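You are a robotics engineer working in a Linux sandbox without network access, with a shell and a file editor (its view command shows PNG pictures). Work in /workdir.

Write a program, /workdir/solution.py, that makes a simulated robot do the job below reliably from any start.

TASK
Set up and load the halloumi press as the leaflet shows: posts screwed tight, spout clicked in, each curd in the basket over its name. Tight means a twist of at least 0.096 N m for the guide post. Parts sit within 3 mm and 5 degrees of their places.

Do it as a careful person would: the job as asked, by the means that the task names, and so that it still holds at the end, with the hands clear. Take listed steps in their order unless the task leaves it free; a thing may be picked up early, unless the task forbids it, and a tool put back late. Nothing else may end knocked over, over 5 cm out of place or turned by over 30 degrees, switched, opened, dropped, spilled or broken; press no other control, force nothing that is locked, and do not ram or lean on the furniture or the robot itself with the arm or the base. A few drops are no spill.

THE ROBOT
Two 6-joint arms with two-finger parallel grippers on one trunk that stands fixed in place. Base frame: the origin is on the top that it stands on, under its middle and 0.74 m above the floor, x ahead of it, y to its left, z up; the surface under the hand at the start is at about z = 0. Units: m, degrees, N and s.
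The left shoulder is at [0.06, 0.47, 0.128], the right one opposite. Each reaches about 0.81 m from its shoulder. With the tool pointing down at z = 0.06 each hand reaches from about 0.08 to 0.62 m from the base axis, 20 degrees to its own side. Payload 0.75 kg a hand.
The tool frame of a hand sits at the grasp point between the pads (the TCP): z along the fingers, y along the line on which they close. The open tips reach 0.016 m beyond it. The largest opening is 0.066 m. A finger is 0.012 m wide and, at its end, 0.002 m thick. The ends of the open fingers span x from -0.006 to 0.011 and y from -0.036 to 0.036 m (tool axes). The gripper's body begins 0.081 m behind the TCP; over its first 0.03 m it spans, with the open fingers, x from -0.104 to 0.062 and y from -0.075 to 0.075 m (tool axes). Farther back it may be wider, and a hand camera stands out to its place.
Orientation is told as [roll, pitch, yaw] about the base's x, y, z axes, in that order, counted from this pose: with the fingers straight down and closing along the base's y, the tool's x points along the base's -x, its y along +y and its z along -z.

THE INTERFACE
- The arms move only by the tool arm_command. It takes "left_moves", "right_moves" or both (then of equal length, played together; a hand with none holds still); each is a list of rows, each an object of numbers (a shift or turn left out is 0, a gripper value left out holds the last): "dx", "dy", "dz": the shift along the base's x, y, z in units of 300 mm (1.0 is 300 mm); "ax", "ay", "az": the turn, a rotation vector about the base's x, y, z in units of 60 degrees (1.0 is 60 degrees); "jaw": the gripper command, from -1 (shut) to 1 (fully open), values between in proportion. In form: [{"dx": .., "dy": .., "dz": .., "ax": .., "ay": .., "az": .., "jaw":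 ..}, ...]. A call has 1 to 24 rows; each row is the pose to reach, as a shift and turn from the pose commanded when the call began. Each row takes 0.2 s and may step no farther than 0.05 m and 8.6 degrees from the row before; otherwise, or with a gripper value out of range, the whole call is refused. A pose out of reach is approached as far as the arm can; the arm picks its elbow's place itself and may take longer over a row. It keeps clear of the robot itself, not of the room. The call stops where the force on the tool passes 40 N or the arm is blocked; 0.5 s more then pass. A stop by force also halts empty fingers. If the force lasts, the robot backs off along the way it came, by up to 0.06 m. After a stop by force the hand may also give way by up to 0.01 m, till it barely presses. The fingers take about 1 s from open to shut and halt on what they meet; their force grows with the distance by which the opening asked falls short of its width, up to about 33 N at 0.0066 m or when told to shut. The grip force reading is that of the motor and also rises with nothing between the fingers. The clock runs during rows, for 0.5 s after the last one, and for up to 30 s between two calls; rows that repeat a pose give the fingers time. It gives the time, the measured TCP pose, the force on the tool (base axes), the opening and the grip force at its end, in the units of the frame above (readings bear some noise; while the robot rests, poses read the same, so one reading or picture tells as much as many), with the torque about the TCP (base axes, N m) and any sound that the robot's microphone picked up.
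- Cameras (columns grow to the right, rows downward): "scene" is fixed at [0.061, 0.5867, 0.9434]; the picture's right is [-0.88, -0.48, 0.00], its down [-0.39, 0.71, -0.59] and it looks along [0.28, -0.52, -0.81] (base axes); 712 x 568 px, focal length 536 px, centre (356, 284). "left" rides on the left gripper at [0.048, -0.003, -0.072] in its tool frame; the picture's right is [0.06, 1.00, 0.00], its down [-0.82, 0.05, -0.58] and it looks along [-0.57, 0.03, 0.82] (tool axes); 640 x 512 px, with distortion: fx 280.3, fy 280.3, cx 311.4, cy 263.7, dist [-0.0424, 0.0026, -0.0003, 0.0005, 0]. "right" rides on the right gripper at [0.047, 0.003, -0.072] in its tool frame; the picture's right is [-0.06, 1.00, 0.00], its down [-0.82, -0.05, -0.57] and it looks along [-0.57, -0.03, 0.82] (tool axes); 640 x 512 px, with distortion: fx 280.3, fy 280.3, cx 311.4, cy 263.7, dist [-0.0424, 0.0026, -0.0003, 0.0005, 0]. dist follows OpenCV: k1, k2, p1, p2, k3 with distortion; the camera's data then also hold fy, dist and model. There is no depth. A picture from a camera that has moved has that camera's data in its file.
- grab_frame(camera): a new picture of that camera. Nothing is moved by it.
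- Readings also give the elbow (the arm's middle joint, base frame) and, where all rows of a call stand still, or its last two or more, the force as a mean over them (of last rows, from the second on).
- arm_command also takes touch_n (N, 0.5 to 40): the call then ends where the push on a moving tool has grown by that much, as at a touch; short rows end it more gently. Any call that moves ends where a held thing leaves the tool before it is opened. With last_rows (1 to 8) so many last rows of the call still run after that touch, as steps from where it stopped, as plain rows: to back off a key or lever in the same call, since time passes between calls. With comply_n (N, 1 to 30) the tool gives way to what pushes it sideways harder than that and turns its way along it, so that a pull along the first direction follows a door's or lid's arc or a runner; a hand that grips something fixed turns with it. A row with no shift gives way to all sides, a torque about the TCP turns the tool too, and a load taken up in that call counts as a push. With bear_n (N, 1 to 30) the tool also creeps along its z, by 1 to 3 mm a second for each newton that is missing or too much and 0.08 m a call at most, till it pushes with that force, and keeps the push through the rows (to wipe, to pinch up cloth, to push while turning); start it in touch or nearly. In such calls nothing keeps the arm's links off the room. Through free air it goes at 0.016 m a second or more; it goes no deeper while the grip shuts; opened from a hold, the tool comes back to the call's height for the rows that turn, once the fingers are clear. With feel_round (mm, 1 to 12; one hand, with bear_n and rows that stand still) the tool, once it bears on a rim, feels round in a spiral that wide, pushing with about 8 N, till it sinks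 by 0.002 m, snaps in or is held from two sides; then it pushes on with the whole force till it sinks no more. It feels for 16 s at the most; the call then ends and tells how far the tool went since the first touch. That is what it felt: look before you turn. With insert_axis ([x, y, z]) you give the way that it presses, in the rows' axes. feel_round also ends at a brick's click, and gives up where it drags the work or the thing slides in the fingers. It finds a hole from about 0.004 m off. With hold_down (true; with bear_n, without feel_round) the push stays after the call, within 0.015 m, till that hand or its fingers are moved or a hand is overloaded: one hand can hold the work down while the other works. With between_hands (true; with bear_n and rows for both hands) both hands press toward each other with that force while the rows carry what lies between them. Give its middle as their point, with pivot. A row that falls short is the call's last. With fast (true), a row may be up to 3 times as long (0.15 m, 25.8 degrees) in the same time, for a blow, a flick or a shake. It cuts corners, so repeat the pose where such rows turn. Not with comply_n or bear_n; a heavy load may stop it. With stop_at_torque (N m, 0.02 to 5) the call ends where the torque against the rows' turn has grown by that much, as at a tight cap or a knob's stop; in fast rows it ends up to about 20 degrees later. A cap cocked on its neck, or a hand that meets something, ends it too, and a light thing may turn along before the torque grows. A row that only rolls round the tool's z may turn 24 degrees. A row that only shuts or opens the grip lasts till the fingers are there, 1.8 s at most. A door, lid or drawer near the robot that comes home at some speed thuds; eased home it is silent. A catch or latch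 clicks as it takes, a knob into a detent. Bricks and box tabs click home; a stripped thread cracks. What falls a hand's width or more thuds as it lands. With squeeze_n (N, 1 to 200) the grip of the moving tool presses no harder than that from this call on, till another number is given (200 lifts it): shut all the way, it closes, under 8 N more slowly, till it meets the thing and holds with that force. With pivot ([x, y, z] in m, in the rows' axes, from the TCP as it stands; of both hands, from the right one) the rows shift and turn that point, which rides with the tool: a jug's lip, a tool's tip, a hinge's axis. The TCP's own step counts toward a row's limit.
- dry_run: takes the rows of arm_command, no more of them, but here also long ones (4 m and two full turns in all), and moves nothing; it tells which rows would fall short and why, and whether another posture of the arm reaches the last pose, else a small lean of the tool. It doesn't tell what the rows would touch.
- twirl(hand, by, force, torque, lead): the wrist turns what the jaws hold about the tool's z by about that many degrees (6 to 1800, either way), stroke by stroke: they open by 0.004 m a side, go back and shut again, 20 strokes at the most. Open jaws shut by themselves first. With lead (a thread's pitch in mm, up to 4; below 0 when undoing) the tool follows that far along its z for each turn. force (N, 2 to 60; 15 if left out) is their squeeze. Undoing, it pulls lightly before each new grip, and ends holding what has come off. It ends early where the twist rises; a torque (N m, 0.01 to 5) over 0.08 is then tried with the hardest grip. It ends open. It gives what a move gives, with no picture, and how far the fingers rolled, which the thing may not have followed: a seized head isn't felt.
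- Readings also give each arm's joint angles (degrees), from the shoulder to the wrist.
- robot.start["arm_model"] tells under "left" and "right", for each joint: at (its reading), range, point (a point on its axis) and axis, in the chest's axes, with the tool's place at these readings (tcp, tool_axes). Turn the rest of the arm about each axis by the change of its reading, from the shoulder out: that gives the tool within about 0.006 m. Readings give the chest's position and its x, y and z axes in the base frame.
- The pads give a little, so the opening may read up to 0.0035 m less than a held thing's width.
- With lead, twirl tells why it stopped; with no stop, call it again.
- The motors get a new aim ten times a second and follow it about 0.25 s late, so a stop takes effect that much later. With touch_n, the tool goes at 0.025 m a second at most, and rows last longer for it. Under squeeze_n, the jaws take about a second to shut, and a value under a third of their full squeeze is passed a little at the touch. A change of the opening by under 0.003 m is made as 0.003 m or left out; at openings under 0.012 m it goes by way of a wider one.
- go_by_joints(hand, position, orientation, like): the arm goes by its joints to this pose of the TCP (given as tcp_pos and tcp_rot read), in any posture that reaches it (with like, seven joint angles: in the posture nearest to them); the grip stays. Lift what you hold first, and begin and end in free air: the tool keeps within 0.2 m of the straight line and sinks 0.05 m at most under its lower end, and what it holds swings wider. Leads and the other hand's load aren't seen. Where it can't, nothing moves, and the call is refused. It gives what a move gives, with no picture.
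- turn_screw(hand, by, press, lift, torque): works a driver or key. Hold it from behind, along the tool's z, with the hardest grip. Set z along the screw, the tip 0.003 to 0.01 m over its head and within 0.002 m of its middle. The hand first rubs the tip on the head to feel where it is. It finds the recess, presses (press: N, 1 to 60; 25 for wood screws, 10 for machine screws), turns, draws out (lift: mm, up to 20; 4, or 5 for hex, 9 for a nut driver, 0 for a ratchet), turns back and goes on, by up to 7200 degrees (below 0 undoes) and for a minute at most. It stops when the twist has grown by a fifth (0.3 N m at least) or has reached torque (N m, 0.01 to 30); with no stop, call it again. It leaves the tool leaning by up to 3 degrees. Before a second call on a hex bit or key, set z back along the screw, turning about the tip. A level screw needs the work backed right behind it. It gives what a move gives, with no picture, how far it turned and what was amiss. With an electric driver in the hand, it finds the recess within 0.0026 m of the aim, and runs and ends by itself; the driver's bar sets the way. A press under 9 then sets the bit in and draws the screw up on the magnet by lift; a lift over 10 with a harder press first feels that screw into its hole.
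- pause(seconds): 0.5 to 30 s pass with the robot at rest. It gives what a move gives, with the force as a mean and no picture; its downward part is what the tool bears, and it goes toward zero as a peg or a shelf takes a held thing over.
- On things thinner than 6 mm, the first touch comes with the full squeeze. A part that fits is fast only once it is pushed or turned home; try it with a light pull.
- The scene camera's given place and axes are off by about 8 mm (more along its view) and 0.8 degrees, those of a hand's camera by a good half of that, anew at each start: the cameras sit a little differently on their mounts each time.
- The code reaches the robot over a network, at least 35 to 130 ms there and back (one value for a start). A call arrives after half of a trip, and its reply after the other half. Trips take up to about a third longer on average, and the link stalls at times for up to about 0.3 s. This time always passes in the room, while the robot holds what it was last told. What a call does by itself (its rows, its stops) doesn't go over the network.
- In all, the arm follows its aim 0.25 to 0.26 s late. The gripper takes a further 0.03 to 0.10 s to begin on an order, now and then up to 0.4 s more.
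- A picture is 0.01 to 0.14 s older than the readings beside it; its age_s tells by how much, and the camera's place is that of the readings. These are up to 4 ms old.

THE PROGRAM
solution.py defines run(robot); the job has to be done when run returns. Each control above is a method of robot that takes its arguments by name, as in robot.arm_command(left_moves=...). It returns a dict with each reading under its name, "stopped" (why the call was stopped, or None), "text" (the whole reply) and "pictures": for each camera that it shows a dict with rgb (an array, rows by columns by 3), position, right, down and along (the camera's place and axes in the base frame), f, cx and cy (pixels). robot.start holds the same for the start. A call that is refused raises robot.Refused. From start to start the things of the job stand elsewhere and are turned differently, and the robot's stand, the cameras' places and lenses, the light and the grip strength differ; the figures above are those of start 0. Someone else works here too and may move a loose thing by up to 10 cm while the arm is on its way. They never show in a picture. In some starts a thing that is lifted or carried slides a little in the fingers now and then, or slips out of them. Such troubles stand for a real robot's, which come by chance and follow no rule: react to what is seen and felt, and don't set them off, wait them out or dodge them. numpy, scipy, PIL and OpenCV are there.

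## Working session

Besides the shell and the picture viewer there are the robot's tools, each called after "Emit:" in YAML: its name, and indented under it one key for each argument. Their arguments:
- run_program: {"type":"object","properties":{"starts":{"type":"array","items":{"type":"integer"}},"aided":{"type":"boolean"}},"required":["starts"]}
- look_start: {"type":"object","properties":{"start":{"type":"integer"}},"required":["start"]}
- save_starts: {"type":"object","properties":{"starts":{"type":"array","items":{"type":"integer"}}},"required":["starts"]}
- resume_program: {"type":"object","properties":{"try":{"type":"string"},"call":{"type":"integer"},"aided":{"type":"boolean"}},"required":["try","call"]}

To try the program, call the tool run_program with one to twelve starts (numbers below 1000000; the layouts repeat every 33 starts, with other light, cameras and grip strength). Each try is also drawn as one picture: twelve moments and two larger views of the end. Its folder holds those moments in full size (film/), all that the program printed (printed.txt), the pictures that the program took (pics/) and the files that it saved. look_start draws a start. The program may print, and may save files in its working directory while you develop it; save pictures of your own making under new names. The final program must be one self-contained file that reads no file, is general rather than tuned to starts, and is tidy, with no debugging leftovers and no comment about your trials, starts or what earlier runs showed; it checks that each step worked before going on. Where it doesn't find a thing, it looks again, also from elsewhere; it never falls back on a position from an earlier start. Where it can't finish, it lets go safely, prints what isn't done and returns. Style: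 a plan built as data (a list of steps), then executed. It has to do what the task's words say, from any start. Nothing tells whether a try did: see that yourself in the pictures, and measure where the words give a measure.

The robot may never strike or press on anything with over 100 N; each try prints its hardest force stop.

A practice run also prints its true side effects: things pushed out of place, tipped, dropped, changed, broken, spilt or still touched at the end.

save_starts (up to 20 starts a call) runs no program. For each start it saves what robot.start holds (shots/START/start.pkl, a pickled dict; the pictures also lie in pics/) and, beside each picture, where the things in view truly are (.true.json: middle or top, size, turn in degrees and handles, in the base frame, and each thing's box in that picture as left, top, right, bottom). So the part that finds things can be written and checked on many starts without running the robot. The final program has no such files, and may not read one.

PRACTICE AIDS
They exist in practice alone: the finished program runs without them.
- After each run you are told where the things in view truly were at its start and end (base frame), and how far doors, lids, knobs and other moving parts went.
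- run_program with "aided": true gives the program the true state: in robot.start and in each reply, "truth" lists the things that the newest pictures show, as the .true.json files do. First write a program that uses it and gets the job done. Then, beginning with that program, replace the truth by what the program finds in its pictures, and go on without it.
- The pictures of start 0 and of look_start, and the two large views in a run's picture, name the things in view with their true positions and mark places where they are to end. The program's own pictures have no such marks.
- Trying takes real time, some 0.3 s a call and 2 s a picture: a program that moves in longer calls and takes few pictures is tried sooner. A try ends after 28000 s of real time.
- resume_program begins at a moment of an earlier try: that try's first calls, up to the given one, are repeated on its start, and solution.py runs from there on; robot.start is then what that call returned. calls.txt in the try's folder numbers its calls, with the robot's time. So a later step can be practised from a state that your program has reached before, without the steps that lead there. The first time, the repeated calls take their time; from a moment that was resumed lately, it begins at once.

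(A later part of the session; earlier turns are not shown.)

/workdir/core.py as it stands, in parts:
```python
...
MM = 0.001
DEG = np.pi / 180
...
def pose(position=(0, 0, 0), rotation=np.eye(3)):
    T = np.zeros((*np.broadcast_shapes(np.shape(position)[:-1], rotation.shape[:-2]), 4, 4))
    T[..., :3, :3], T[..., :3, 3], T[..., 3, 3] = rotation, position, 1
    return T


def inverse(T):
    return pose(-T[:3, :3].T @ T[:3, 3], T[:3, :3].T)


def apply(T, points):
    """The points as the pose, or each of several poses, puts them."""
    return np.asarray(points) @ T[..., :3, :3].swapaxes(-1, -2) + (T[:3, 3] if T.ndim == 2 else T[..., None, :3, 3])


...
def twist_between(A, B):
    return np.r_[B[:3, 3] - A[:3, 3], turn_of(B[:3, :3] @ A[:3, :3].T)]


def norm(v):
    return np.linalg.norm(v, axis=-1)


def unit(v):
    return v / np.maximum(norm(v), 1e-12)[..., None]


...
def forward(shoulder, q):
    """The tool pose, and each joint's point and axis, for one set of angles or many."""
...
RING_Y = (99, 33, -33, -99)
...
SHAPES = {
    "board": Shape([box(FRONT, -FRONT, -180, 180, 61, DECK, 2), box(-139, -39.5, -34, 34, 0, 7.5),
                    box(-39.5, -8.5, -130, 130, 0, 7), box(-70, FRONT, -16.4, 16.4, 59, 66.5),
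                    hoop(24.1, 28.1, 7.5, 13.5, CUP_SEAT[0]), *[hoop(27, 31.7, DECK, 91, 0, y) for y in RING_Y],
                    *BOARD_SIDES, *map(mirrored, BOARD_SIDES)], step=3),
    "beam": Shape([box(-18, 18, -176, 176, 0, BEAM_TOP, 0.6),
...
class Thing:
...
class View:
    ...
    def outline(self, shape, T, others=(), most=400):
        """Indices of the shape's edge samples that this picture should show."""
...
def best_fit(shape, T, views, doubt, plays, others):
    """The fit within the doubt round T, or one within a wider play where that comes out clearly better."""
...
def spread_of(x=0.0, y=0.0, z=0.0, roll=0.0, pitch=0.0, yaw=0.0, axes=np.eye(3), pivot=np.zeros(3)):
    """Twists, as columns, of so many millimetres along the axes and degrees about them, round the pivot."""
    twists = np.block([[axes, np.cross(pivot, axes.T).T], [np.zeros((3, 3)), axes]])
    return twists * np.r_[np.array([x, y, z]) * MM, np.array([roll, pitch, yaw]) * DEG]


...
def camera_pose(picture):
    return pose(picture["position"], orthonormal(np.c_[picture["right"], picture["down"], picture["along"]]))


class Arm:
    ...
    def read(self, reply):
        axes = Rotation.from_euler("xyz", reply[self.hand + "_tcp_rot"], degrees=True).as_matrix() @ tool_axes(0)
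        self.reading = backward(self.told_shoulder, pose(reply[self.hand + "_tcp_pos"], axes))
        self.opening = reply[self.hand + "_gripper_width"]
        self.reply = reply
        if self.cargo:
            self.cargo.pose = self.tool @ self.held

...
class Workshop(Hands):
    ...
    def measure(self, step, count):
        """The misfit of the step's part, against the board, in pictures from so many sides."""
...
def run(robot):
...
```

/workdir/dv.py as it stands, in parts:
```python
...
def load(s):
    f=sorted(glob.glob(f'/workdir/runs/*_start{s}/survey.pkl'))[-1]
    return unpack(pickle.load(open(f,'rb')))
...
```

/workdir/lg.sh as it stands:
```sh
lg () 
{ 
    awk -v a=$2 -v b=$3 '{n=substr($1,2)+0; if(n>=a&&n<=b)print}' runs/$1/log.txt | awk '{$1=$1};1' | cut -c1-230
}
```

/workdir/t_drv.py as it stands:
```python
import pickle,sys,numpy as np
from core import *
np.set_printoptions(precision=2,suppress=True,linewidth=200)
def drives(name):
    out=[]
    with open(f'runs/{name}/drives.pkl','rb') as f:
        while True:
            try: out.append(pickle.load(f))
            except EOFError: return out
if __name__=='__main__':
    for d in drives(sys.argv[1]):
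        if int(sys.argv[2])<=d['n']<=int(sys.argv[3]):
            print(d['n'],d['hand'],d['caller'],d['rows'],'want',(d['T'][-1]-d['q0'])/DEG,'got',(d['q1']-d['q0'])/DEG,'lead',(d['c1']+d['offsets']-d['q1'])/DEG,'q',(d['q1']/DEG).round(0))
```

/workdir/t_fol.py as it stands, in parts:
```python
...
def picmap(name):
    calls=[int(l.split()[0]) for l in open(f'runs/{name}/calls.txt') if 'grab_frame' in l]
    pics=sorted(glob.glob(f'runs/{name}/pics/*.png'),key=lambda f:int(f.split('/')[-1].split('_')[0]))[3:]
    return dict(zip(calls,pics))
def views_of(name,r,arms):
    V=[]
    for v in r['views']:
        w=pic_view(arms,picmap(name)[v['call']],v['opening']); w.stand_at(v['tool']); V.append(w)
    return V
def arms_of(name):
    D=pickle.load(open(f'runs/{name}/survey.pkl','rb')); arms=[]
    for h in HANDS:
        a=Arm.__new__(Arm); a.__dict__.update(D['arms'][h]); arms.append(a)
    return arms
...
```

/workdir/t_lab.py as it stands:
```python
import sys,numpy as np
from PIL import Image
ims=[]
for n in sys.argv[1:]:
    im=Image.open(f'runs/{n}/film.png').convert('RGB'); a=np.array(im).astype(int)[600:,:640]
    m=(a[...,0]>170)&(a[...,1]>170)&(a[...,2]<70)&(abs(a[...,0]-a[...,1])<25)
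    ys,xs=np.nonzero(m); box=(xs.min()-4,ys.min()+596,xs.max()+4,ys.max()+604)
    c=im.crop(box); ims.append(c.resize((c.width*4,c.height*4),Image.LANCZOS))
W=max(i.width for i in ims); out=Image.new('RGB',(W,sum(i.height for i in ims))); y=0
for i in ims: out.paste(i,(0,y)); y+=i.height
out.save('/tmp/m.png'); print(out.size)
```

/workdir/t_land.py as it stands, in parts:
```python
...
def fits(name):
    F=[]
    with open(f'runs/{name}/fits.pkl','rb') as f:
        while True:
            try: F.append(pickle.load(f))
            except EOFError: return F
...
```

View /tmp/m.png

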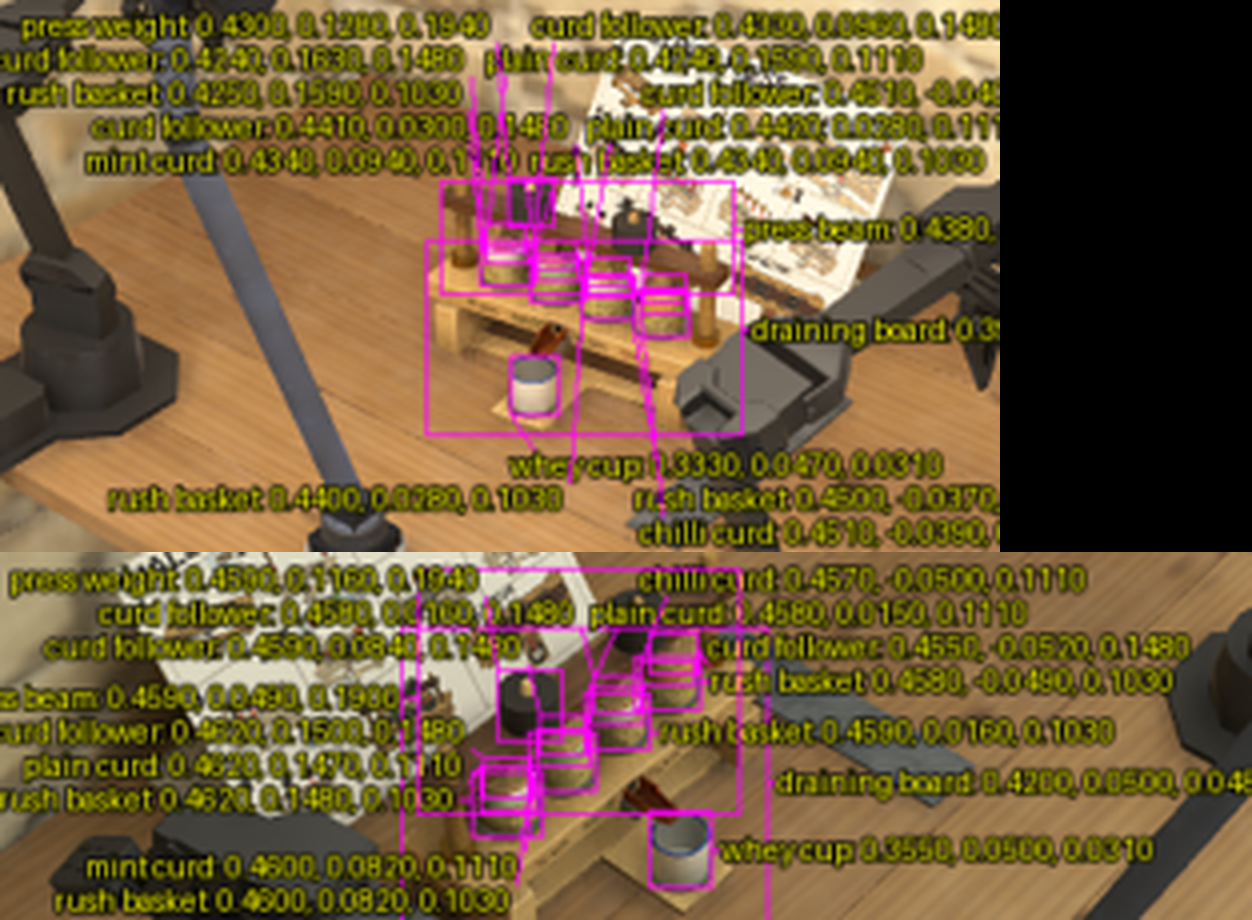

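```bash
cd /workdir && cat t_fol.py | head -40; cat t_land.py | head -20; . ./lg.sh; lg 031_start7 1525 1683 | grep -v "merit\|measure board" | cut -c1-200
```

```text
from dv import *
from t_land import fits
import sys
@functools.cache
def picmap(name):
    calls=[int(l.split()[0]) for l in open(f'runs/{name}/calls.txt') if 'grab_frame' in l]
    pics=sorted(glob.glob(f'runs/{name}/pics/*.png'),key=lambda f:int(f.split('/')[-1].split('_')[0]))[3:]
    return dict(zip(calls,pics))
def views_of(name,r,arms):
    V=[]
    for v in r['views']:
        w=pic_view(arms,picmap(name)[v['call']],v['opening']); w.stand_at(v['tool']); V.append(w)
    return V
def arms_of(name):
    D=pickle.load(open(f'runs/{name}/survey.pkl','rb')); arms=[]
    for h in HANDS:
        a=Arm.__new__(Arm); a.__dict__.update(D['arms'][h]); arms.append(a)
    return arms
if __name__=='__main__':
    ims=[]
    for name,n in (('030_start25',1445),('030_start22',1280),('030_start29',1200),('030_start30',1180)):
        arms=arms_of(name); r=min([r for r in fits(name) if r['kind']=='follower' and r['caller']=='fit_in_hand'],key=lambda r:abs(r['n']-n))
        v=views_of(name,r,arms)[0]
        ims.append(overlay(v,[(SHAPES['follower'],r['U'])],5,80))
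    mont(ims,'v/a.png',2)
from dv import *
import sys,re
def fits(name):
    F=[]
    with open(f'runs/{name}/fits.pkl','rb') as f:
        while True:
            try: F.append(pickle.load(f))
            except EOFError: return F
def nums(s): return np.array(list(map(float,re.findall(r'-?\d+\.?\d*',s))))
if __name__=='__main__':
  rows=[]
  for name in sys.argv[1:]:
    F=fits(name); L=open(f'runs/{name}/log.txt').read().split('\n'); cur=None; board=None
    for l in L:
        m=re.match(r'\[(\d+)\] (.*)',l)
        if not m: continue
        n,t=int(m[1]),m[2].strip()
        if 'final' in t and 'tilt' in t:
            cur=dict(kind=t.split()[0],goal=nums(t.split('->')[1]),tilt=nums(t.split('tilt')[1])[1],n=n,hand='left' in t,board=board)
        elif 'TROUBLE' in t: cur=None
[1525] measure follower found 0.74 moved [ 1.2 -1.3 0.3 0.1 0.3 -0. ]
[1525] PLACE follower [ 1. -1.4 0.3 0.2 0.3 -0. ] misfit 0.58 board [437.4 65.3] 7.98
[1525] beam [239.6 84. 27.5] left tilt 16/16 pinch [ 0. 40. 12.] cost 6.6 -> [437.4 65.3 163.7] final
[1533] sight beam found 0.81 moved [ 0.2 0. 0.2 0. 0. -0. ]
[1534] settle [ 0.6 0.2 -0.5] -> [ 0.6 0.2 -0.5 0. 0.1 0. ] in 0
[1535] sight beam found 0.85 moved [ 0. 0.2 0.4 0. 0. -0. ]
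[1537] settle [-0.4 0.8 -1.5] -> [-0.4 -0.4 -0.4 -0.2 0.1 0.2] in 1
[1538] grip w 35.4 f 29.2 F [-1.3 0.5 -0.3] M [0.04, -0.09, 0.0]
[1540] fit_in_hand beam found 0.94 moved [-0.3 -0.1 0.5 -0. -0.3 -0.3]
[1544] fit_in_hand beam found 0.97 moved [ 0. 0.2 0.1 -0. 0.1 -0.1]
[1544] aim board found 0.82 moved [ 0.2 0.2 0.5 0. 0. -0. ]
[1546] settle [ -0.3 -1. -10.1] -> [ 0.2 -0.1 1. -0. -0.3 0.1] in 2
[1563] lower to 0: -1.1 lateral [ 0.1 -0.1 0.6 -0.1 0.1 -0.1 0.2 -0.6 0.1 -0.5 -1.2 0.8 -0.8 -0.3 1.2 -0.3 -0.9 1. -0.7 0.1 -0.1 0.6 0.4 -0. 0.5 -0.9 -0.6 0.7 0.4 -0.2 -0.6 0.1 -0.2 -0.3] z [ 0.4 1.1 
[1576] measure beam found 0.94 moved [ 0.7 -1. -0.3 0.1 -0.1 0.1]
[1576] PLACE beam [ 0.5 -1.1 -0.3 0.1 -0.1 0.1] misfit 0.28 board [437.6 65.8] 7.89
[1576] === STEP 17 weight friction [0.25, 0.24, 0.28, 0.09, 0.14, 0.13] [0.34, 0.23, 0.22, 0.09, 0.12, 0.0]
[1576] SAVED
[1576] weight [ 128.4 -229. 14.9] left tilt 40/40 pinch [ 0. 0. 22.] cost 6.9 -> [428.6 131.2 179.7] final
[1585] sight weight found 0.92 moved [ 1. 0.4 0.2 -0. -0. 0. ]
[1587] settle [-1.2 -0.2 -0.6] -> [ 0. -0.5 -0.7 -0.2 0.2 0.2] in 1
[1588] sight weight found 0.94 moved [-0.1 -0. -0.2 -0. -0. 0. ]
[1589] settle [-0.3 0.2 -0.3] -> [-0.3 0.2 -0.3 0.1 -0.2 -0. ] in 0
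[1590] grip w 49.6 f 29.2 F [ 0.8 -7.9 0.3] M [0.27, -0.11, 0.07]
[1592] fit_in_hand weight found 0.91 moved [-0.1 -0. -0.3 0.1 -0.4 -0.1]
[1597] fit_in_hand weight found 0.88 moved [-0. 0.2 0.3 0. 0.4 -0. ]
[1597] aim board found 0.85 moved [ 0.4 -0.1 -0.4 0. 0. -0.1]
[1599] settle [ -1.1 -0. -11. ] -> [-0.2 -0. -0.2 -0. 0.2 -0.1] in 2
[1617] lower to 0: -0.1 lateral [ 1.1 -0.9 -0.2 -0.2 -0.1 0.3 0.8 -0.7 -0.2 0.3 0.4 -0.5 0. -0.2 0.5 -0.4 -0.3 1. 0.1 -0.6 0.6 -0.1 0.6 -0.8 0.3 -0.1 0. -0.9 0.4 -0.9 0.5 0.5 0.1 -0.1 0.7 -1.6] z [-1.
[1631] measure weight found 0.94 moved [-0.4 1.3 0.3 0. -0.1 0. ]
[1631] PLACE weight [-0.2 1.3 0.3 0. -0.1 0. ] misfit 0.34 board [437.2 65.7] 7.88
[1631] === STEP 18 weight friction [0.36, 0.26, 0.18, 0.07, 0.18, 0.0] [0.31, 0.25, 0.27, 0.09, 0.09, 0.0]
[1631] SAVED
[1631] weight [ 162.8 -315.6 14.9] right tilt 32/32 pinch [-0. -0. 22.] cost 7.5 -> [446.3 0.3 179.7] final
[1635] sight weight found 0.96 moved [ 0.4 -0.4 -0.9 0. -0. -0. ]
[1637] settle [-0.5 1.5 -0. ] -> [ 0.2 -0.7 -0.4 -0.5 -0.3 -0.1] in 1
[1638] sight weight found 0.97 moved [-0. 0. 0.1 0. 0. -0. ]
[1639] settle [ 0.2 -0.1 -0.5] -> [ 0.2 -0.1 -0.5 0.2 -0.1 -0.2] in 0
[1640] grip w 49.6 f 28.7 F [-0.4 2.7 -0.2] M [0.0, -0.12, -0.04]
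[1642] fit_in_hand weight found 0.95 moved [ 0.5 0.5 -0.4 -0.1 0.2 0. ]
[1646] fit_in_hand weight found 0.89 moved [ 0.2 -1.1 0.5 -0. 0.1 0. ]
[1646] aim board found 0.81 moved [-0.2 0.4 -1.1 -0. -0. 0. ]
[1651] settle [ -0.9 1. -11.2] -> [-0.1 0.5 -1. 0.1 -0.1 -0. ] in 5
[1673] lower to 0: 0.2 lateral [ 0.8 1. 0.4 1. 0.9 1.4 0.1 0.2 0.2 0.6 1.5 1.1 -0.5 0.9 1. 0.7 0.5 0.9 -0.6 -0.5 0.9 -0.1 1.1 1.4 -0.5 0.1 1. 1.1 -0.5 0. 1.1 0.9 -0.2 0.3 0.2 0.4 0.1
[1683] measure weight found 0.95 moved [ 0.9 0.7 0.1 0.3 -0.2 0. ]
[1683] PLACE weight [ 1. 0.6 0.1 0.3 -0.3 0. ] misfit 0.27 board [437.2 66.1] 7.87
[1683] SAVED
[1683] DONE
[1683] -- stand_down
[1683] -- free_hands
[1683] -- free_hands
```

```bash
cd /workdir && cat > t_aft.py <<'E'
from t_fol import *
import re
# followers against the board in each measure() of the last steps
for name in sys.argv[1:]:
    arms=arms_of(name); F=fits(name); print(name)
    first=min(r['n'] for r in F if r['kind']=='follower' and r['caller']=='measure')
    for r in F:
        if r['caller']=='measure' and r['kind'] in('beam','weight'):
            V=views_of(name,r,arms); others=[Thing(k,T) for k,T in r['others']]+[Thing(r['kind'],r['U'])]
            board=[o for o in others if o.kind=='board'][0]; out=[]
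            for y in RING_Y:
                P=board.pose@pose(np.array([0,y,133.7])*MM)
                f=min([o for o in others if o.kind=='follower'],key=lambda o:norm(o.pose[:3,3]-P[:3,3]))
                rest=[o for o in others if o is not f]
                n=sum(len(v.outline(SHAPES['follower'],P,rest)) for v in V)
                T,found=best_fit(SHAPES['follower'],P,V,spread_of(1.5,1.5,.3,.2,.2,.1),[spread_of(5,5)],rest)
                out.append('%s>%s %.2f n%3d'%((inverse(P)@f.pose)[:2,3]*1e3,(inverse(P)@T)[:2,3]*1e3,found,n))
            print(' ',r['n'],r['kind'],' | '.join(out))
E
python3 - <<'E'
import subprocess
print(subprocess.run('python3 -c "import numpy as np; np.set_printoptions(precision=1,suppress=True); import sys; sys.argv=[0,\'031_start7\',\'031_start18\',\'031_start19\',\'031_start11\']; exec(open(\'t_aft.py\').read().replace(\'import re\',\'np.set_printoptions(precision=1,suppress=True,sign=chr(32))\'))"',shell=True,capture_output=True,text=True,cwd='/workdir').stdout)
E
```

```text
031_start7
  1576 beam [-0.5  0.5]>[-0.2  0.9] 0.85 n 66 | [-0.3 -0.3]>[ 0.7  1.4] 0.69 n 66 | [-0.1  0.5]>[ 0.7  0.9] 0.74 n 66 | [ 0.9 -1.4]>[-1.  -0.2] 0.70 n 66
  1631 weight [-0.5  0.5]>[-1.3  4. ] 0.88 n 94 | [-0.3 -0.3]>[-4.6 -0.3] 0.64 n 75 | [-0.1  0.5]>[-0.3  0.9] 0.81 n 29 | [ 0.9 -1.4]>[ 0.9 -3.1] 0.92 n 48
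  1683 weight [-0.5  0.5]>[ 0.3  2.2] 0.56 n 27 | [-0.3 -0.3]>[-0.4  2.2] 0.83 n 38 | [-0.1  0.5]>[-0.   1.9] 0.83 n 77 | [ 0.9 -1.4]>[-1.1 -0.7] 0.71 n 83
031_start18
  1488 beam [ 0.5 -0.6]>[-0.6  0.3] 0.81 n 27 | [-0.6  0.3]>[-0.   0.7] 0.86 n 65 | [-0.2  0.2]>[ 0.2  0.6] 0.80 n 64 | [-0.6  0.4]>[-1.4 -1.2] 0.67 n 64
  1589 weight [ 0.5 -0.6]>[ 1.3  0.7] 0.80 n 75 | [-0.6  0.3]>[ 0.   0.3] 0.67 n 56 | [-0.2  0.2]>[ 0.2 -1.4] 0.81 n 79 | [-0.6  0.4]>[-1.8 -2.4] 0.86 n 87
  1643 weight [ 0.5 -0.6]>[ 0.  0.] 0.00 n  0 | [-0.6  0.3]>[-0.1  1.3] 0.89 n 28 | [-0.2  0.2]>[ 0.1  0.2] 0.90 n 63 | [-0.6  0.4]>[-0.6  0.3] 0.61 n 88
031_start19
  1358 beam [ 1.3 -1. ]>[ 1.  -0.1] 0.84 n 47 | [-1.   0.1]>[-1. -0.] 0.86 n109 | [ 0.3 -0.1]>[ 0.6 -0.2] 0.90 n126 | [ 0.1  0.3]>[-1.3  0.6] 0.75 n 88
  1410 weight [ 1.3 -1. ]>[-2.5 -3. ] 0.56 n 14 | [-1.   0.1]>[-1.4  0. ] 0.83 n 77 | [ 0.3 -0.1]>[ 0.6 -0.9] 0.89 n 77 | [ 0.1  0.3]>[-0.7 -0.1] 1.00 n 31
  1458 weight [ 1.3 -1. ]>[ 1.2  0.5] 0.80 n 75 | [-1.   0.1]>[-1.6  1. ] 0.94 n 58 | [ 0.3 -0.1]>[ 0.9  0.1] 0.87 n 55 | [ 0.1  0.3]>[-0.1 -0.9] 0.66 n 75
031_start11
  1322 beam [-0.1 -0.2]>[-3.6 -3. ] 1.00 n 16 | [-0.4  0. ]>[-4.9 -0.5] 0.87 n 39 | [ 0.7 -1.3]>[ 0.7 -1.6] 0.88 n 65 | [-0.3  0.1]>[-0.3 -0.1] 0.87 n 65
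  1366 weight [-0.1 -0.2]>[ 0.2  1.3] 0.91 n 47 | [-0.4  0. ]>[ 0.1  0.4] 0.94 n 17 | [ 0.7 -1.3]>[-0.8  1.1] 0.75 n 18 | [-0.3  0.1]>[-0.3 -0.3] 0.90 n 18
  1424 weight [-0.1 -0.2]>[ 0.1  2.1] 0.97 n 92 | [-0.4  0. ]>[ 0.   1.6] 0.94 n 88 | [ 0.7 -1.3]>[ 1.  -0.7] 0.91 n 85 | [-0.3  0.1]>[-0.2 -0.1] 0.94 n 85
```

```bash
cd /workdir && sed -i 's/box=(xs.min()-4,ys.min()+596,xs.max()+4,ys.max()+604)/box=(max(xs.min()-30,0),ys.min()+596,xs.max()+45,ys.max()+604)/; s/\*4,c.height\*4/*3,c.height*3/' t_lab.py && python3 t_lab.py 031_start19 031_start11 031_start31 031_start26
```

```text
(1209, 1299)
```

View /tmp/m.png

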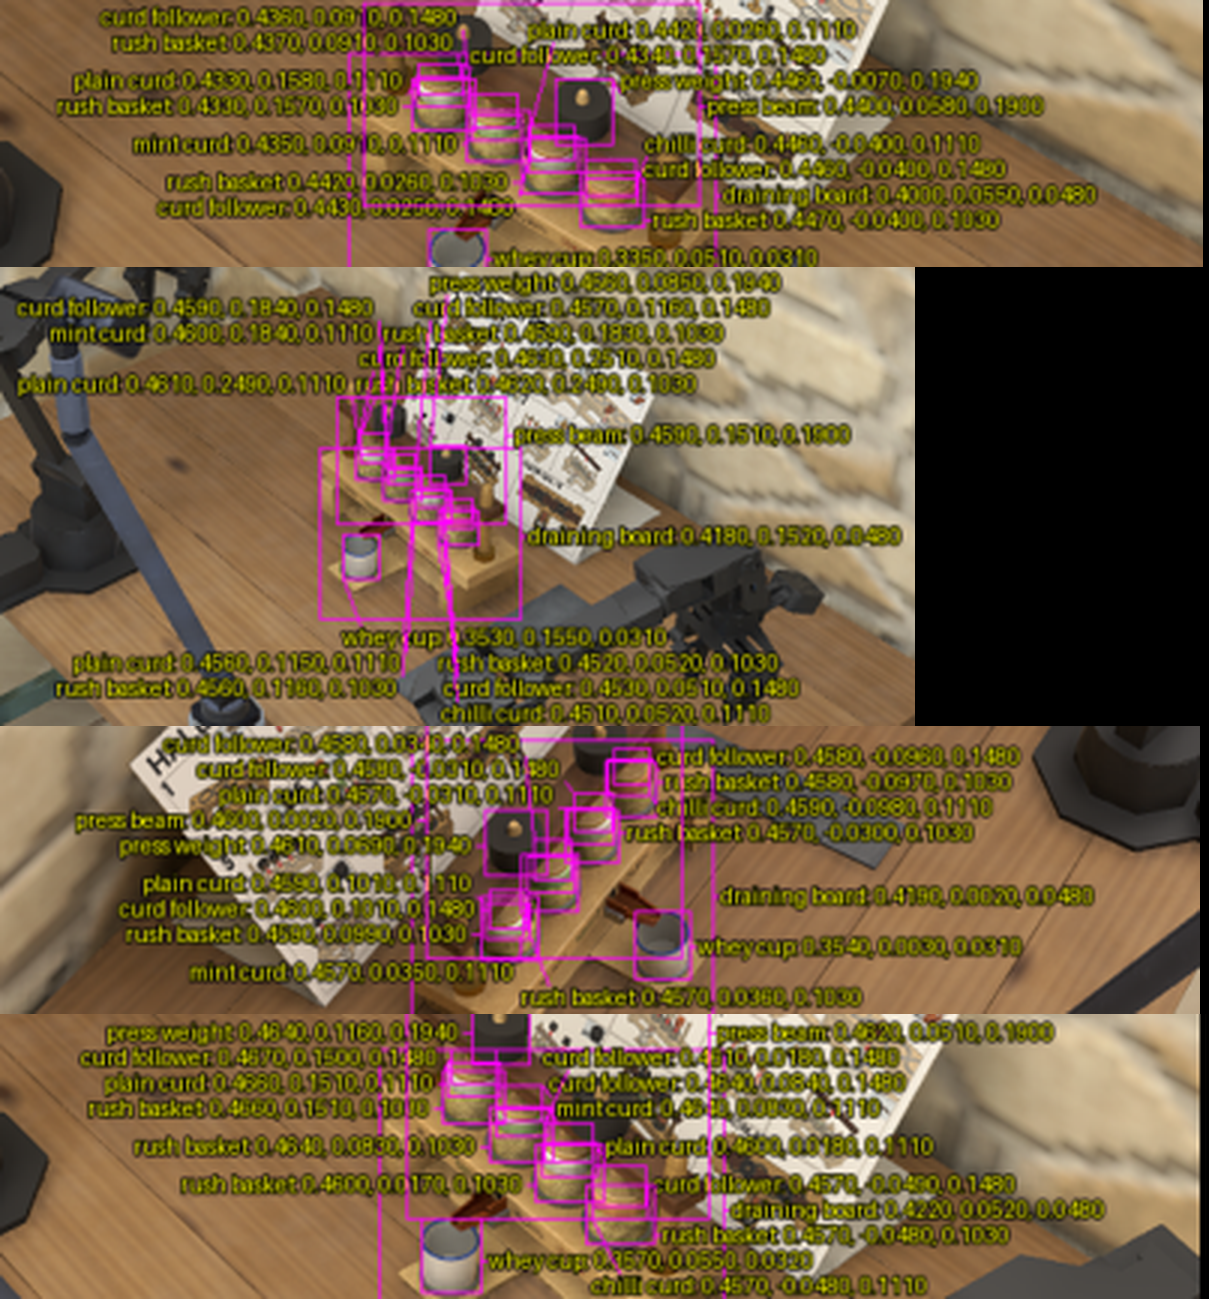

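```bash
cd /workdir && python3 - <<'E'
import re,glob,numpy as np
for name in '7 18 19 11 31 26 32 21 5'.split():
    kind=None; print('==',name)
    for l in open(f'runs/031_start{name}/log.txt'):
        m=re.match(r'\[(\d+)\] (post|cup|spout|basket|curd|follower|beam|weight) .*(left|right) tilt (\S+)',l)
        if m: kind=m.group(2); desc=m.group(3)+' '+m.group(4); final='final' in l
        if 'lower to' in l and kind in('beam','weight') and final:
            pass
        if 'lower to' in l and kind in('beam','weight') and final:
            print('  ',kind,desc,l.strip()[:32])
E
python3 - <<'E'
import re
t=open('/workdir/runs/031_start18/log.txt').read()
i=t.index('STEP 17'); print(re.sub(r' +',' ',t[i:t.index('STEP 18')])[:4200])
E
```

```text
== 7
   beam left 16/16 [1563]     lower to 0: -1.1 late
   weight left 40/40 [1617]     lower to 0: -0.1 late
   weight right 32/32 [1673]     lower to 0: 0.2 later
== 18
   beam left 24/24 [1475]     lower to 0: -0.3 late
   weight right 56/56 [1526]     lower to 0: 8.3 later
   weight right 56/56 [1544]     lower to 0: 4.7 later
   weight right 56/56 [1578]     lower to 0: -0.7 late
   weight right 32/32 [1628]     lower to 0: 0.5 later
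== 19
   beam left 16/16 [1344]     lower to 0: 0.1 later
   weight left 24/24 [1399]     lower to 0: 0.8 later
   weight right 32/32 [1450]     lower to 0: 0.7 later
== 11
   beam left 16/16 [1313]     lower to 0: 0.7 later
   weight left 48/48 [1358]     lower to 0: 1.3 later
   weight right 56/56 [1407]     lower to 0: 1.4 later
== 31
   beam right 32/32 [1410]     lower to 0: 0.4 later
   weight right 48/48 [1472]     lower to 0: 1.1 later
   weight right 32/32 [1529]     lower to 0: 1.4 later
== 26
   beam left 24/24 [1480]     lower to 0: 1.1 later
   weight left 32/32 [1529]     lower to 0: 0.6 later
   weight right 32/32 [1579]     lower to 0: 0.2 later
== 32
   beam right 8/8 [1449]     lower to 0: 0.2 later
   weight right 8/8 [1499]     lower to 0: 0.5 later
   weight right 32/32 [1554]     lower to 0: 1.0 later
== 21
   beam right 32/32 [1279]     lower to 0: 5.5 later
   beam right 33/32 [1395]     lower to 0: 3.2 later
   beam right 33/32 [1419]     lower to 0: 4.1 later
   beam right 33/32 [1443]     lower to 0: 4.1 later
   beam right 33/32 [1467]     lower to 0: 0.6 later
   weight right 48/48 [1530]     lower to 0: 0.3 later
   weight right 32/32 [1581]     lower to 0: 1.3 later
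== 5
   beam left 32/32 [1573]     lower to 0: 0.5 later
   weight right 56/56 [1619]     lower to 0: 0.5 later
   weight right 32/32 [1667]     lower to 0: 1.7 later
STEP 17 weight friction [0.35, 0.26, 0.32, 0.09, 0.22, 0.0] [0.25, 0.26, 0.17, 0.05, 0.0, 0.07]
[1488] SAVED 
[1488] weight [ 414.6 -325.9 14.9] right tilt 56/56 pinch [ 0. 0. 22.] cost 10.9 -> [457.7 116.7 179.7] final
[1495] sight weight found 0.98 moved [-0.3 -0.1 -1.1 0. 0. -0. ]
[1495] merit 1.05
[1496] settle [-0.4 -0.5 0.4] -> [-0.4 -0.5 0.4 0.1 -0.2 -0.2] in 0
[1497] sight weight found 0.98 moved [ 0.1 -0. 0. 0. 0. 0. ]
[1497] merit 1.02
[1499] settle [ 0.7 -0.3 -1.5] -> [ 0. -0.2 -0.2 0.4 0.2 -0.2] in 1
[1500] grip w 48.3 f 32.8 F [-1.4 -1.7 -0.7] M [-0.1, 0.01, 0.08]
[1502] fit_in_hand weight found 0.99 moved [ 0.1 -0.5 -0.2 0.5 -0.3 -0.3]
[1507] fit_in_hand weight found 1.00 moved [-0.1 1. -0.1 -0.1 -0. 0.2]
[1507] aim board found 0.91 moved [ 0.2 -0.1 -0.2 -0. 0. -0.1]
[1510] settle [ 2.6 -0.7 -10. ] -> [-0.2 -0.3 0.2 0.1 -0.3 0.2] in 3
[1526] lower to 0: 8.3 lateral [-1.2 -0.7 -0.4 -0.3 -1.9 0. 0.8 -0.1 -0.5 0.2 0. 0.1 -0.4 0.2 -0.4 1.3 -1. 0.2 -0.1 0.3 -0.6 0.3 -0. 0.5 -0.7 1.9 0.1 1.3 0.5 0.7 0.4 0.7] z [ 0.4 0.2 -0.8 -2.5 1. -2.6 -1.9 2.1 -3.1 -2.2 -1.3 -2.5 3.6 5.1 -0.6 -4.6] rot [-0.6 0.5 0.3] w 48.3 f 32.5 F [ 1.1 0.3 -2.2] M [-0.11, 0.19, -0.03]
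[1528] fit_in_hand weight found 0.96 moved [-0.2 -0.1 -0.2 0. 0. 0. ]
[1528] aim board found 0.77 moved [-0.8 -0.4 0.1 -0.1 0. 0.3]
[1529] settle [-2.2 -0.1 -5.5] -> [-0. 0.4 0.7 -0. 0.2 0.1] in 1
[1544] lower to 0: 4.7 lateral [ 0.1 1. 0.4 1. 0.4 -0.4 0.6 0.4 0.4 0.2 0.5 1.5 -0.1 0.2 0.1 0.8 1.2 1.1 0.3 0.8 0.1 0.9 -0.4 -0.1 0.2 0.7 0.6 0.6 0.6 0.5] z [-2.4 1.5 -2.4 -4.5 -4.5 0.6 -1.6 -3.5 -3.6 -1.7 -2.3 0.1 1. -1.5 -4.7] rot [ 0.3 -0.2 -0.1] w 48.3 f 32.9 F [ 0.3 1. -2.5] M [-0.17, 0.11, -0.04]
[1546] fit_in_hand weight found 0.98 moved [ 0.3 0. -0. 0. -0. -0. ]
[1546] aim board found 0.81 moved [-1. -0. -0.3 -0. 0. 0. ]
[1555] settle [ -1.6 1.3 -16.1] -> [-0.8 0.1 1.3 -0.1 0.4 0.1] in 9 trace [ 0.6 -0.5 -0.8 -0.6 -0.5 -1.1 0.4 0.6 -1.4 0.3 0.5 1.4 0.1 -1.1 1.7 0.9 1. 0.1 1. 1. 1.9 -0.8 0.1 1.3]
[1578] lower to 0: -0.7 lateral [ 1. 1.2 0.2 0.4 -0.7 1.9 0.6 1.3 -0.9 -0.2 -0.6 -0.5 -0.4 0.2 -0.2 0.3 -0.6 0.9 -0.4 0.8 -0.1 1.1 -0.6 1.2 -0.5 1.4 -1. 0.4 -1. 1.5 -1.1 0.5 -0.4 1.1 -0.3 1.7 -1.3
 1.1 -0.4 1.6 -1. 0.9 -1.2 0.4 -0.4 1.3] z [-0.4 1.7 -1.2 -3.2 4.5 4.1 1.1 7.1 2.5 2.1 -0. 2.3 3.2 6.7 4.4 3.4 0.5 3.1 1.9 3.2 3.3 1.8 0.7] rot [ 0.3 -0.5 -0.6] w 48.3 f 32.5 F [ 2.9 4.7 -2.1] M [-0.18, 0.14, -0.01]
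[1589] measure board found 0.70 moved [ 0.4 -0.4 -1. 0. -0. -0.1]
[1589] measure board found 0.74 moved [-0.2 0.1 -1.8 0. -0. 0. ]
[1589] measure board found 0.68 moved [ 0.2 -0.1 -0.5 0. 0. -0. ]
[1589] measure weight found 0.88 moved [-0.9 -0.6 -0.7 -0.1 0.1 -0. ]
[1589] merit 1.03
[1589] PLACE weight [-0.9 -0.6 -0.7 -0.1 0.1 -0. ] misfit 0.29 board [457.3 50.3] -0.80
[1589] === 
```

```bash
cd /workdir && cat > t_curd.py <<'E'
import re,glob,sys,numpy as np
np.set_printoptions(precision=1,suppress=True,sign=' ',linewidth=200)
nums=lambda s:np.array(list(map(float,re.findall(r'-?\d+\.?\d*',s))))
rows=[]
for f in sorted(glob.glob(sys.argv[1]+'/log.txt')):
    cur=None
    for l in open(f).read().replace('\n ',' ').split('\n'):
        m=re.match(r'\[(\d+)\] curd .*(left|right) tilt (\d+)/(\d+)',l)
        if m: cur=dict(name=f.split('start')[1][:2].strip('/'),n=m[1],tilt=int(m[4])) if 'final' in l else None; continue
        if not cur: continue
        if 'TROUBLE' in l: cur=None; continue
        if ' grip w' in l: cur['w0']=nums(l.split('grip')[1])[:2]
        if 'fit_in_hand' in l: cur['slide']=nums(l.split('moved')[1])
        if 'lower to' in l: cur['h']=nums(l.split(':')[1])[0]
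        if 'settle' in l: cur['s']=nums(l.split('->')[1])[:3]
        if 'peek held' in l: x=nums(l.split('curd')[1]); cur['held']=x[1:4]; cur['w']=x[7:9]; cur['F']=x[9:12]
        if 'peek away' in l: cur['away']=nums(l.split('curd')[1])[1:4]
        if 'PLACE curd' in l and 'away' in cur:
            cur['place']=nums(l.split('curd')[1])[:2]; rows.append(cur); cur=None
for r in sorted(rows,key=lambda r:np.linalg.norm(r['place'])):
    print('%2s %4s t%2d h%4.1f sz%4.1f'%(r['name'],r['n'],r['tilt'],r['h'],r['s'][2]),'w',r['w0'],r['w'],'held',r['held'],'away',r['away'][:2],'place %.1f'%np.linalg.norm(r['place']))
E
python3 t_curd.py 'runs/031_*'
```

```text
21  802 t40 h-0.0 sz 0.5 w [ 47.6   3.5] [ 47.6   3.7] held [ 0.2 -0.9  0.3] away [ 0.1 -0.8] place 0.1
32 1040 t16 h 0.4 sz 0.5 w [ 47.7   3.8] [ 47.7   3.2] held [-0.1  0.2  0. ] away [-0.7  0.1] place 0.2
31  802 t48 h 0.8 sz-0.7 w [ 47.3   3.6] [ 47.3   4. ] held [ 0.   0.1  0.1] away [-1.2 -1.4] place 0.3
 7  987 t48 h 0.5 sz 1.0 w [ 47.3   5.8] [ 47.3   5.7] held [ 0.4  0.8  0.7] away [-0.  -0.5] place 0.3
18  949 t48 h-0.5 sz-1.1 w [ 47.3   4.1] [ 47.3   4.2] held [-2.2 -0.9 -0.7] away [-3.2 -2.4] place 0.4
32 1101 t32 h 0.7 sz 0.3 w [ 47.7   3.2] [ 47.7   3.4] held [-0.5 -0.1 -0.1] away [ 0.1 -0.4] place 0.5
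 7 1154 t24 h 0.0 sz 0.5 w [ 47.8   3.3] [ 47.8   2.4] held [-0.2  0.1  0.2] away [-0.3 -0.1] place 0.5
32  903 t 8 h-0.4 sz-0.0 w [ 47.7   4.4] [ 47.4   4.4] held [-0.3 -0.7  0.3] away [ 0.4  0.1] place 0.6
31 1052 t 8 h 1.2 sz 0.3 w [ 47.6   2.8] [ 47.6   3.1] held [-0.2  0.2  0.4] away [-0.7 -2.1] place 0.7
21  925 t 8 h 0.5 sz 0.4 w [ 47.6   3.8] [ 47.6   4.2] held [ 0.3  1.   0.2] away [ 0.4  1.2] place 0.8
18 1023 t32 h-0.9 sz 0.5 w [ 47.5   4.5] [ 47.5   4.3] held [-0.2 -0.3 -0.5] away [-0.6 -0.8] place 0.8
21  738 t48 h 0.7 sz 0.5 w [ 47.6   3.2] [ 47.6   2.7] held [ 0.4  0.5  0.4] away [-0.2 -0.2] place 0.8
19  971 t40 h 0.4 sz 0.5 w [ 47.4   4.9] [ 47.4   5. ] held [ 0.3 -0.2  0.2] away [-0.6  0.2] place 0.9
11  749 t40 h 0.7 sz 0.5 w [ 47.7   2.7] [ 47.7   2.8] held [ 0.1  0.5  0.1] away [-1.1 -0.2] place 0.9
18 1125 t40 h-0.0 sz 0.8 w [ 47.7   4. ] [ 47.7   4.1] held [-0.5 -0.7  0.2] away [-1.  -0.4] place 0.9
 5  993 t32 h 0.1 sz 0.5 w [ 47.4   4.9] [ 47.4   5. ] held [-0.4 -0.3  0.3] away [-0.1 -0.7] place 0.9
11  842 t 8 h 0.0 sz-0.2 w [ 47.7   2.7] [ 47.7   2.9] held [-0.1  0.5  0.1] away [ 0.3  0.7] place 0.9
26 1151 t40 h 0.5 sz 0.5 w [ 47.    5.8] [ 47.   6.] held [ 0.2 -0.1  0.3] away [-1.1  0.7] place 0.9
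19  732 t56 h 0.1 sz 0.5 w [ 47.6   4.5] [ 47.6   5.2] held [ 0.1  0.2  0.1] away [ 0.   0.4] place 0.9
26 1060 t32 h-0.3 sz 0.8 w [ 47.2   4.5] [ 47.2   4.2] held [-0.2 -0.1  0.1] away [-0.3 -0.5] place 1.1
19  876 t32 h 0.5 sz 0.5 w [ 47.1   4.9] [ 47.1   4.7] held [-0.4  0.3  0.4] away [-0.4  0.1] place 1.1
 5 1052 t32 h 0.5 sz 0.5 w [ 47.4   6.1] [ 47.4   5.7] held [ 0.4  0.4  0.2] away [-0.1 -0.9] place 1.2
26  854 t32 h 0.4 sz 0.7 w [ 47.2   4.8] [ 47.2   5.6] held [ 0.1  0.7 -0. ] away [ 0.2  0.6] place 1.3
26  988 t48 h 0.1 sz 0.5 w [ 47.7   3. ] [ 47.7   3.2] held [ 0.9 -0.4  0.5] away [ 0.2 -1.3] place 1.4
 5 1117 t 8 h 0.6 sz-0.1 w [ 47.4   4.7] [ 47.4   5.1] held [-0.2  0.4  0.5] away [-1.8 -1.2] place 1.4
 7 1218 t32 h-0.5 sz-0.3 w [ 47.8   2.9] [ 47.8   2.3] held [-0.3  0.1 -0.2] away [-0.7  0.2] place 1.4
 5  724 t48 h 2.3 sz 0.4 w [ 47.7   3.7] [ 47.4   3.2] held [-0.3 -0.6 -0.3] away [-0.8 -3.2] place 1.5
32  969 t 0 h-0.2 sz-1.1 w [ 47.7   3.9] [ 47.7   3.7] held [-0.1  0.   0.1] away [-0.7 -0.9] place 1.6
11  913 t56 h-0.4 sz 0.9 w [ 47.4   4.1] [ 47.4   4.9] held [ 1.2  0.1  0.6] away [ 0.3 -0.9] place 1.7
18  859 t16 h-0.5 sz-0.6 w [ 47.5   2.6] [ 47.5   2.6] held [ 0.4 -0.4  0.4] away [ 0.2 -2.5] place 1.7
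11  999 t24 h 0.2 sz-0.2 w [ 47.8   2.3] [ 47.8   2.8] held [-0.4  0.1  0. ] away [-1.6  1.3] place 1.8
21  864 t48 h 0.8 sz-0.2 w [ 47.6   3.3] [ 47.6   3.3] held [ 0. -0. -0.] away [-2.6 -1.3] place 1.9
 7  910 t56 h 1.6 sz 0.5 w [ 47.4   3.4] [ 47.4   2.9] held [ 0.4  0.1  0.3] away [-2.3 -2.1] place 2.0
19  798 t40 h 0.2 sz-0.3 w [ 47.4   4.9] [ 47.1   5.1] held [-0.7 -0.2 -0.7] away [-3.1  0.1] place 2.1
31  875 t40 h 1.3 sz 0.2 w [ 47.    5.5] [ 47.    5.6] held [-0.1 -0.2 -0.1] away [-2.8 -1.1] place 2.2
31  956 t32 h 0.9 sz 0.5 w [ 47.6   4.4] [ 47.6   4.6] held [-0.9  0.   0.1] away [-3.  -1.4] place 2.4
 7 1054 t32 h 0.6 sz-0.4 w [ 47.3   6.2] [ 47.3   5.2] held [ 0.3 -0.1  0.4] away [-2.8 -2.3] place 2.6
26  758 t24 h-0.1 sz 0.1 w [ 47.5   3. ] [ 47.5   2.6] held [ 0.6 -0.7  0.3] away [ 1.8  0.6] place 2.7
 5  841 t24 h 1.0 sz-0.5 w [ 47.7   3.9] [ 47.7   3.5] held [ 0.3 -0.3  0.2] away [-1.3  3.5] place 3.4
```

```bash
cd /workdir && cat >> t_curd.py <<'E'
from t_drv import drives,forward,DEG,unit
import functools
D=functools.cache(drives); print()
for r in sorted(rows,key=lambda r:-np.linalg.norm(r['away'][:2]-r['held'][:2]))[:20]:
    name=glob.glob(sys.argv[1].replace('*','start'+r['name']))[0].split('/')[1]
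    L=[l for l in open(f'runs/{name}/log.txt') if 'peek' in l and int(l[1:l.index(']')])>int(r['n'])][:3]
    n=int(L[0][1:L[0].index(']')]); d=[d for d in D(name) if d['n']<n][-1]
    T=forward(np.array([.06,.47 if d['hand']=='left' else -.47,.128]),d['q1'])[0]
    y=unit(T[:2,1]); x=np.array([y[1],-y[0]]); x*=np.sign(x@T[:2,2]); A=np.array([x,y])
    P=[nums(l.split('curd')[1]) for l in L]
    print(name[9:],n,d['hand'],'t',r['tilt'],'q5 %4.0f'%(d['q1'][5]/DEG),'ahead,side: held',A@P[0][1:3],'open',A@P[1][1:3],'%.2f'%P[1][0],'away',A@P[2][1:3],'%.2f'%P[2][0],'F',A@P[0][9:11],A@P[1][9:11])
E
python3 t_curd.py 'runs/031_*' | tail -20
```

```text
5 899 left t 24 q5   32 ahead,side: held [ 0.38  0.19] open [-3.48  0.27] 0.54 away [-3.73 -0.18] 0.81 F [ 2.2   0.66] [-3.59 -1.38]
7 1102 right t 32 q5   22 ahead,side: held [ 0.18 -0.26] open [-2.7  -0.06] 0.48 away [-3.62 -0.11] 0.81 F [ 2.68  1.34] [-5.09 -2.  ]
7 954 right t 56 q5   17 ahead,side: held [ 0.32 -0.26] open [-2.22  0.45] 0.39 away [-3.06  0.56] 0.76 F [-4.1  -0.22] [-6.12 -0.87]
21 904 right t 48 q5   68 ahead,side: held [ 0.  0.] open [ 0.47  0.32] 0.49 away [-2.8 -0.8] 0.57 F [-0.4  -1.55] [ 0.37  2.48]
31 920 right t 40 q5   12 ahead,side: held [-0.21 -0.07] open [-3.75  0.79] 0.55 away [-2.75  1.21] 0.61 F [ 5.59  0.34] [ 1.49  0.49]
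5 765 right t 48 q5   11 ahead,side: held [-0.65 -0.18] open [ 0.04 -0.64] 0.49 away [-2.91 -1.56] 0.68 F [ 3.48  0.33] [-10.82  -1.17]
31 999 right t 32 q5   27 ahead,side: held [-0.78  0.45] open [-2.85  0.25] 0.70 away [-3.3   0.27] 0.78 F [-0.1  -0.17] [-0.43 -0.56]
19 845 right t 40 q5   11 ahead,side: held [-0.61  0.4 ] open [ 0.21 -4.06] 0.54 away [-1.95  2.41] 0.77 F [ 11.65   1.36] [-2.2  -0.05]
31 1095 right t 8 q5  -18 ahead,side: held [ 0.07  0.27] open [-1.92 -0.88] 0.84 away [-2.17 -0.45] 0.93 F [ 9.54 -3.49] [-5.5   1.32]
5 1157 right t 8 q5   -3 ahead,side: held [ 0.16  0.42] open [-2.17  0.6 ] 0.82 away [-2.1   0.52] 0.85 F [-6.45 -0.19] [-8.19  0.39]
18 913 left t 16 q5  -91 ahead,side: held [ 0.   -0.57] open [-1.54 -2.13] 0.67 away [-1.61 -1.92] 0.75 F [ 0.18 -4.24] [-0.66 -6.09]
31 846 right t 48 q5  -10 ahead,side: held [ 0.09  0.05] open [-0.15  0.26] 0.32 away [-1.82  0.32] 0.80 F [10.04 -1.27] [ 3.07 -0.28]
18 993 right t 48 q5   23 ahead,side: held [-2.21  0.88] open [-0.21 -0.36] 0.41 away [-3.97  0.5 ] 0.72 F [ 10.42   2.85] [-2.67 -1.03]
26 807 left t 24 q5   91 ahead,side: held [-0.03  0.92] open [ 1.8   0.85] 0.96 away [ 1.73  0.78] 1.00 F [-0.01 11.68] [  0.46  12.79]
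11 1039 left t 24 q5   22 ahead,side: held [-0.27 -0.31] open [-2.25 -1.1 ] 0.79 away [-1.89 -0.83] 0.87 F [ 1.22  1.06] [ 0.67 -0.01]
26 1190 left t 40 q5   -9 ahead,side: held [ 0.21  0.08] open [-0.42 -0.02] 0.82 away [-1.26 -0.34] 0.80 F [ 0.52 -0.47] [ 3.91 -0.45]
5 1089 right t 32 q5 -134 ahead,side: held [ 0.5  -0.26] open [ 0.31 -0.32] 1.00 away [-0.36  0.83] 1.00 F [ 2.22 -2.45] [ 2.05 -0.2 ]
11 786 left t 40 q5  -91 ahead,side: held [ 0.32  0.4 ] open [-0.44  0.45] 0.75 away [-1.07  0.33] 0.72 F [-0.17  0.54] [-0.47  1.48]
7 1022 right t 48 q5  -25 ahead,side: held [ 0.89 -0.08] open [-0.2   0.24] 0.78 away [-0.46 -0.18] 0.73 F [ 6.35 -1.89] [ 2.6  -0.58]
11 951 right t 56 q5   57 ahead,side: held [ 1.12 -0.45] open [ 1.07 -0.77] 0.74 away [-0.14 -0.94] 0.68 F [ 3.68  2.17] [-0.05 -0.54]
```

```bash
cd /workdir && cat > t_open.py <<'E'
from t_fol import *
import json,re
np.set_printoptions(precision=1,suppress=True,sign=' ',linewidth=200)
nums=lambda s:np.array(list(map(float,re.findall(r'-?\d+\.?\d*',s))))
for name in sys.argv[1:]:
    L=[l for l in open(f'runs/{name}/log.txt') if 'peek' in l]; pm=picmap(name)
    for a,b,c in zip(L[0::3],L[1::3],L[2::3]):
        if 'held' not in a or 'curd' not in a: continue
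        n=[int(l[1:l.index(']')]) for l in (a,b)]; J=[json.load(open(pm[i][:-3]+'json')) for i in n]
        C=[camera_pose(j) for j in J]; tip=np.r_[0,0.03,.095]
        d=apply(C[1],tip)-apply(C[0],tip); k=a.split()[3]
        print(name[9:],n[0],k,'tool moved',d*1e3,'turn',twist_between(*C)[3:]/DEG,'thing',nums(c.split(k)[1])[1:3]-nums(a.split(k)[1])[1:3])
E
python3 t_open.py 031_start5 031_start7 031_start31 031_start18; grep -A3 -B3 "^1103 " runs/031_start7/calls.txt | cut -c1-200
```

```text
5 765 curd tool moved [-0.2 -0.8  0.2] turn [-0.2  0.2 -0.1] thing [-0.5 -2.6]
5 899 curd tool moved [-0.3  0.2  0. ] turn [ 0.1  0.1 -0. ] thing [-1.6  3.8]
5 1029 curd tool moved [ 1.  -0.4  0.3] turn [-0.1 -0.3  0.2] thing [ 0.3 -0.4]
5 1089 curd tool moved [-0.5 -0.4 -0.2] turn [-0.2  0.1 -0.1] thing [-0.5 -1.3]
5 1157 curd tool moved [-0.3 -0.2  0.4] turn [-0.1  0.   0.2] thing [-1.6 -1.6]
7 954 curd tool moved [ 0.2 -0.3 -0.1] turn [-0.2 -0.1 -0. ] thing [-2.7 -2.2]
7 1022 curd tool moved [ 0.   0.1  0. ] turn [ 0. -0. -0.] thing [-0.4 -1.3]
7 1102 curd tool moved [-0.  -0.  -0.1] turn [-0.1  0.1 -0. ] thing [-3.1 -2.2]
7 1191 curd tool moved [ 0.  -0.   0.1] turn [-0. -0.  0.] thing [-0.1 -0.2]
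7 1272 curd tool moved [-0.3  0.5 -0.2] turn [ 0.2  0.1 -0. ] thing [-0.4  0.1]
31 846 curd tool moved [ 0.1 -0.5 -0.6] turn [-0.3 -0.3  0.1] thing [-1.2 -1.5]
31 920 curd tool moved [ 0.4 -0.4  0.2] turn [-0.1 -0.2  0. ] thing [-2.7 -0.9]
31 999 curd tool moved [ 0.  -0.   0.2] turn [-0.  0. -0.] thing [-2.1 -1.4]
31 1095 curd tool moved [-0.5 -1.3 -0.8] turn [-0.4  0.1  0. ] thing [-0.5 -2.3]
18 913 curd tool moved [ 0.4 -0.3  0.3] turn [-0.  -0.1 -0.1] thing [-0.2 -2.1]
18 993 curd tool moved [-0.  -0.5 -0.7] turn [-0.3  0.2 -0.1] thing [-1.  -1.5]
18 1068 curd tool moved [-0.8 -0.4 -0.7] turn [-0.3  0.1  0.2] thing [-0.4 -0.5]
18 1121 curd tool moved [ 0.   0.1  0.2] turn [ 0. -0.  0.] thing [ 0.   0.1]
18 1165 curd tool moved [ 0.1  0.2  0.1] turn [ 0. -0.  0.] thing [-0.5  0.3]
1100 2788.3 s arm_command
1101 2789.4 s arm_command
1102 2789.5 s grab_frame
1103 2791.0 s arm_command
1104 2791.1 s grab_frame
1105 2794.6 s arm_command
1106 2794.7 s grab_frame
```

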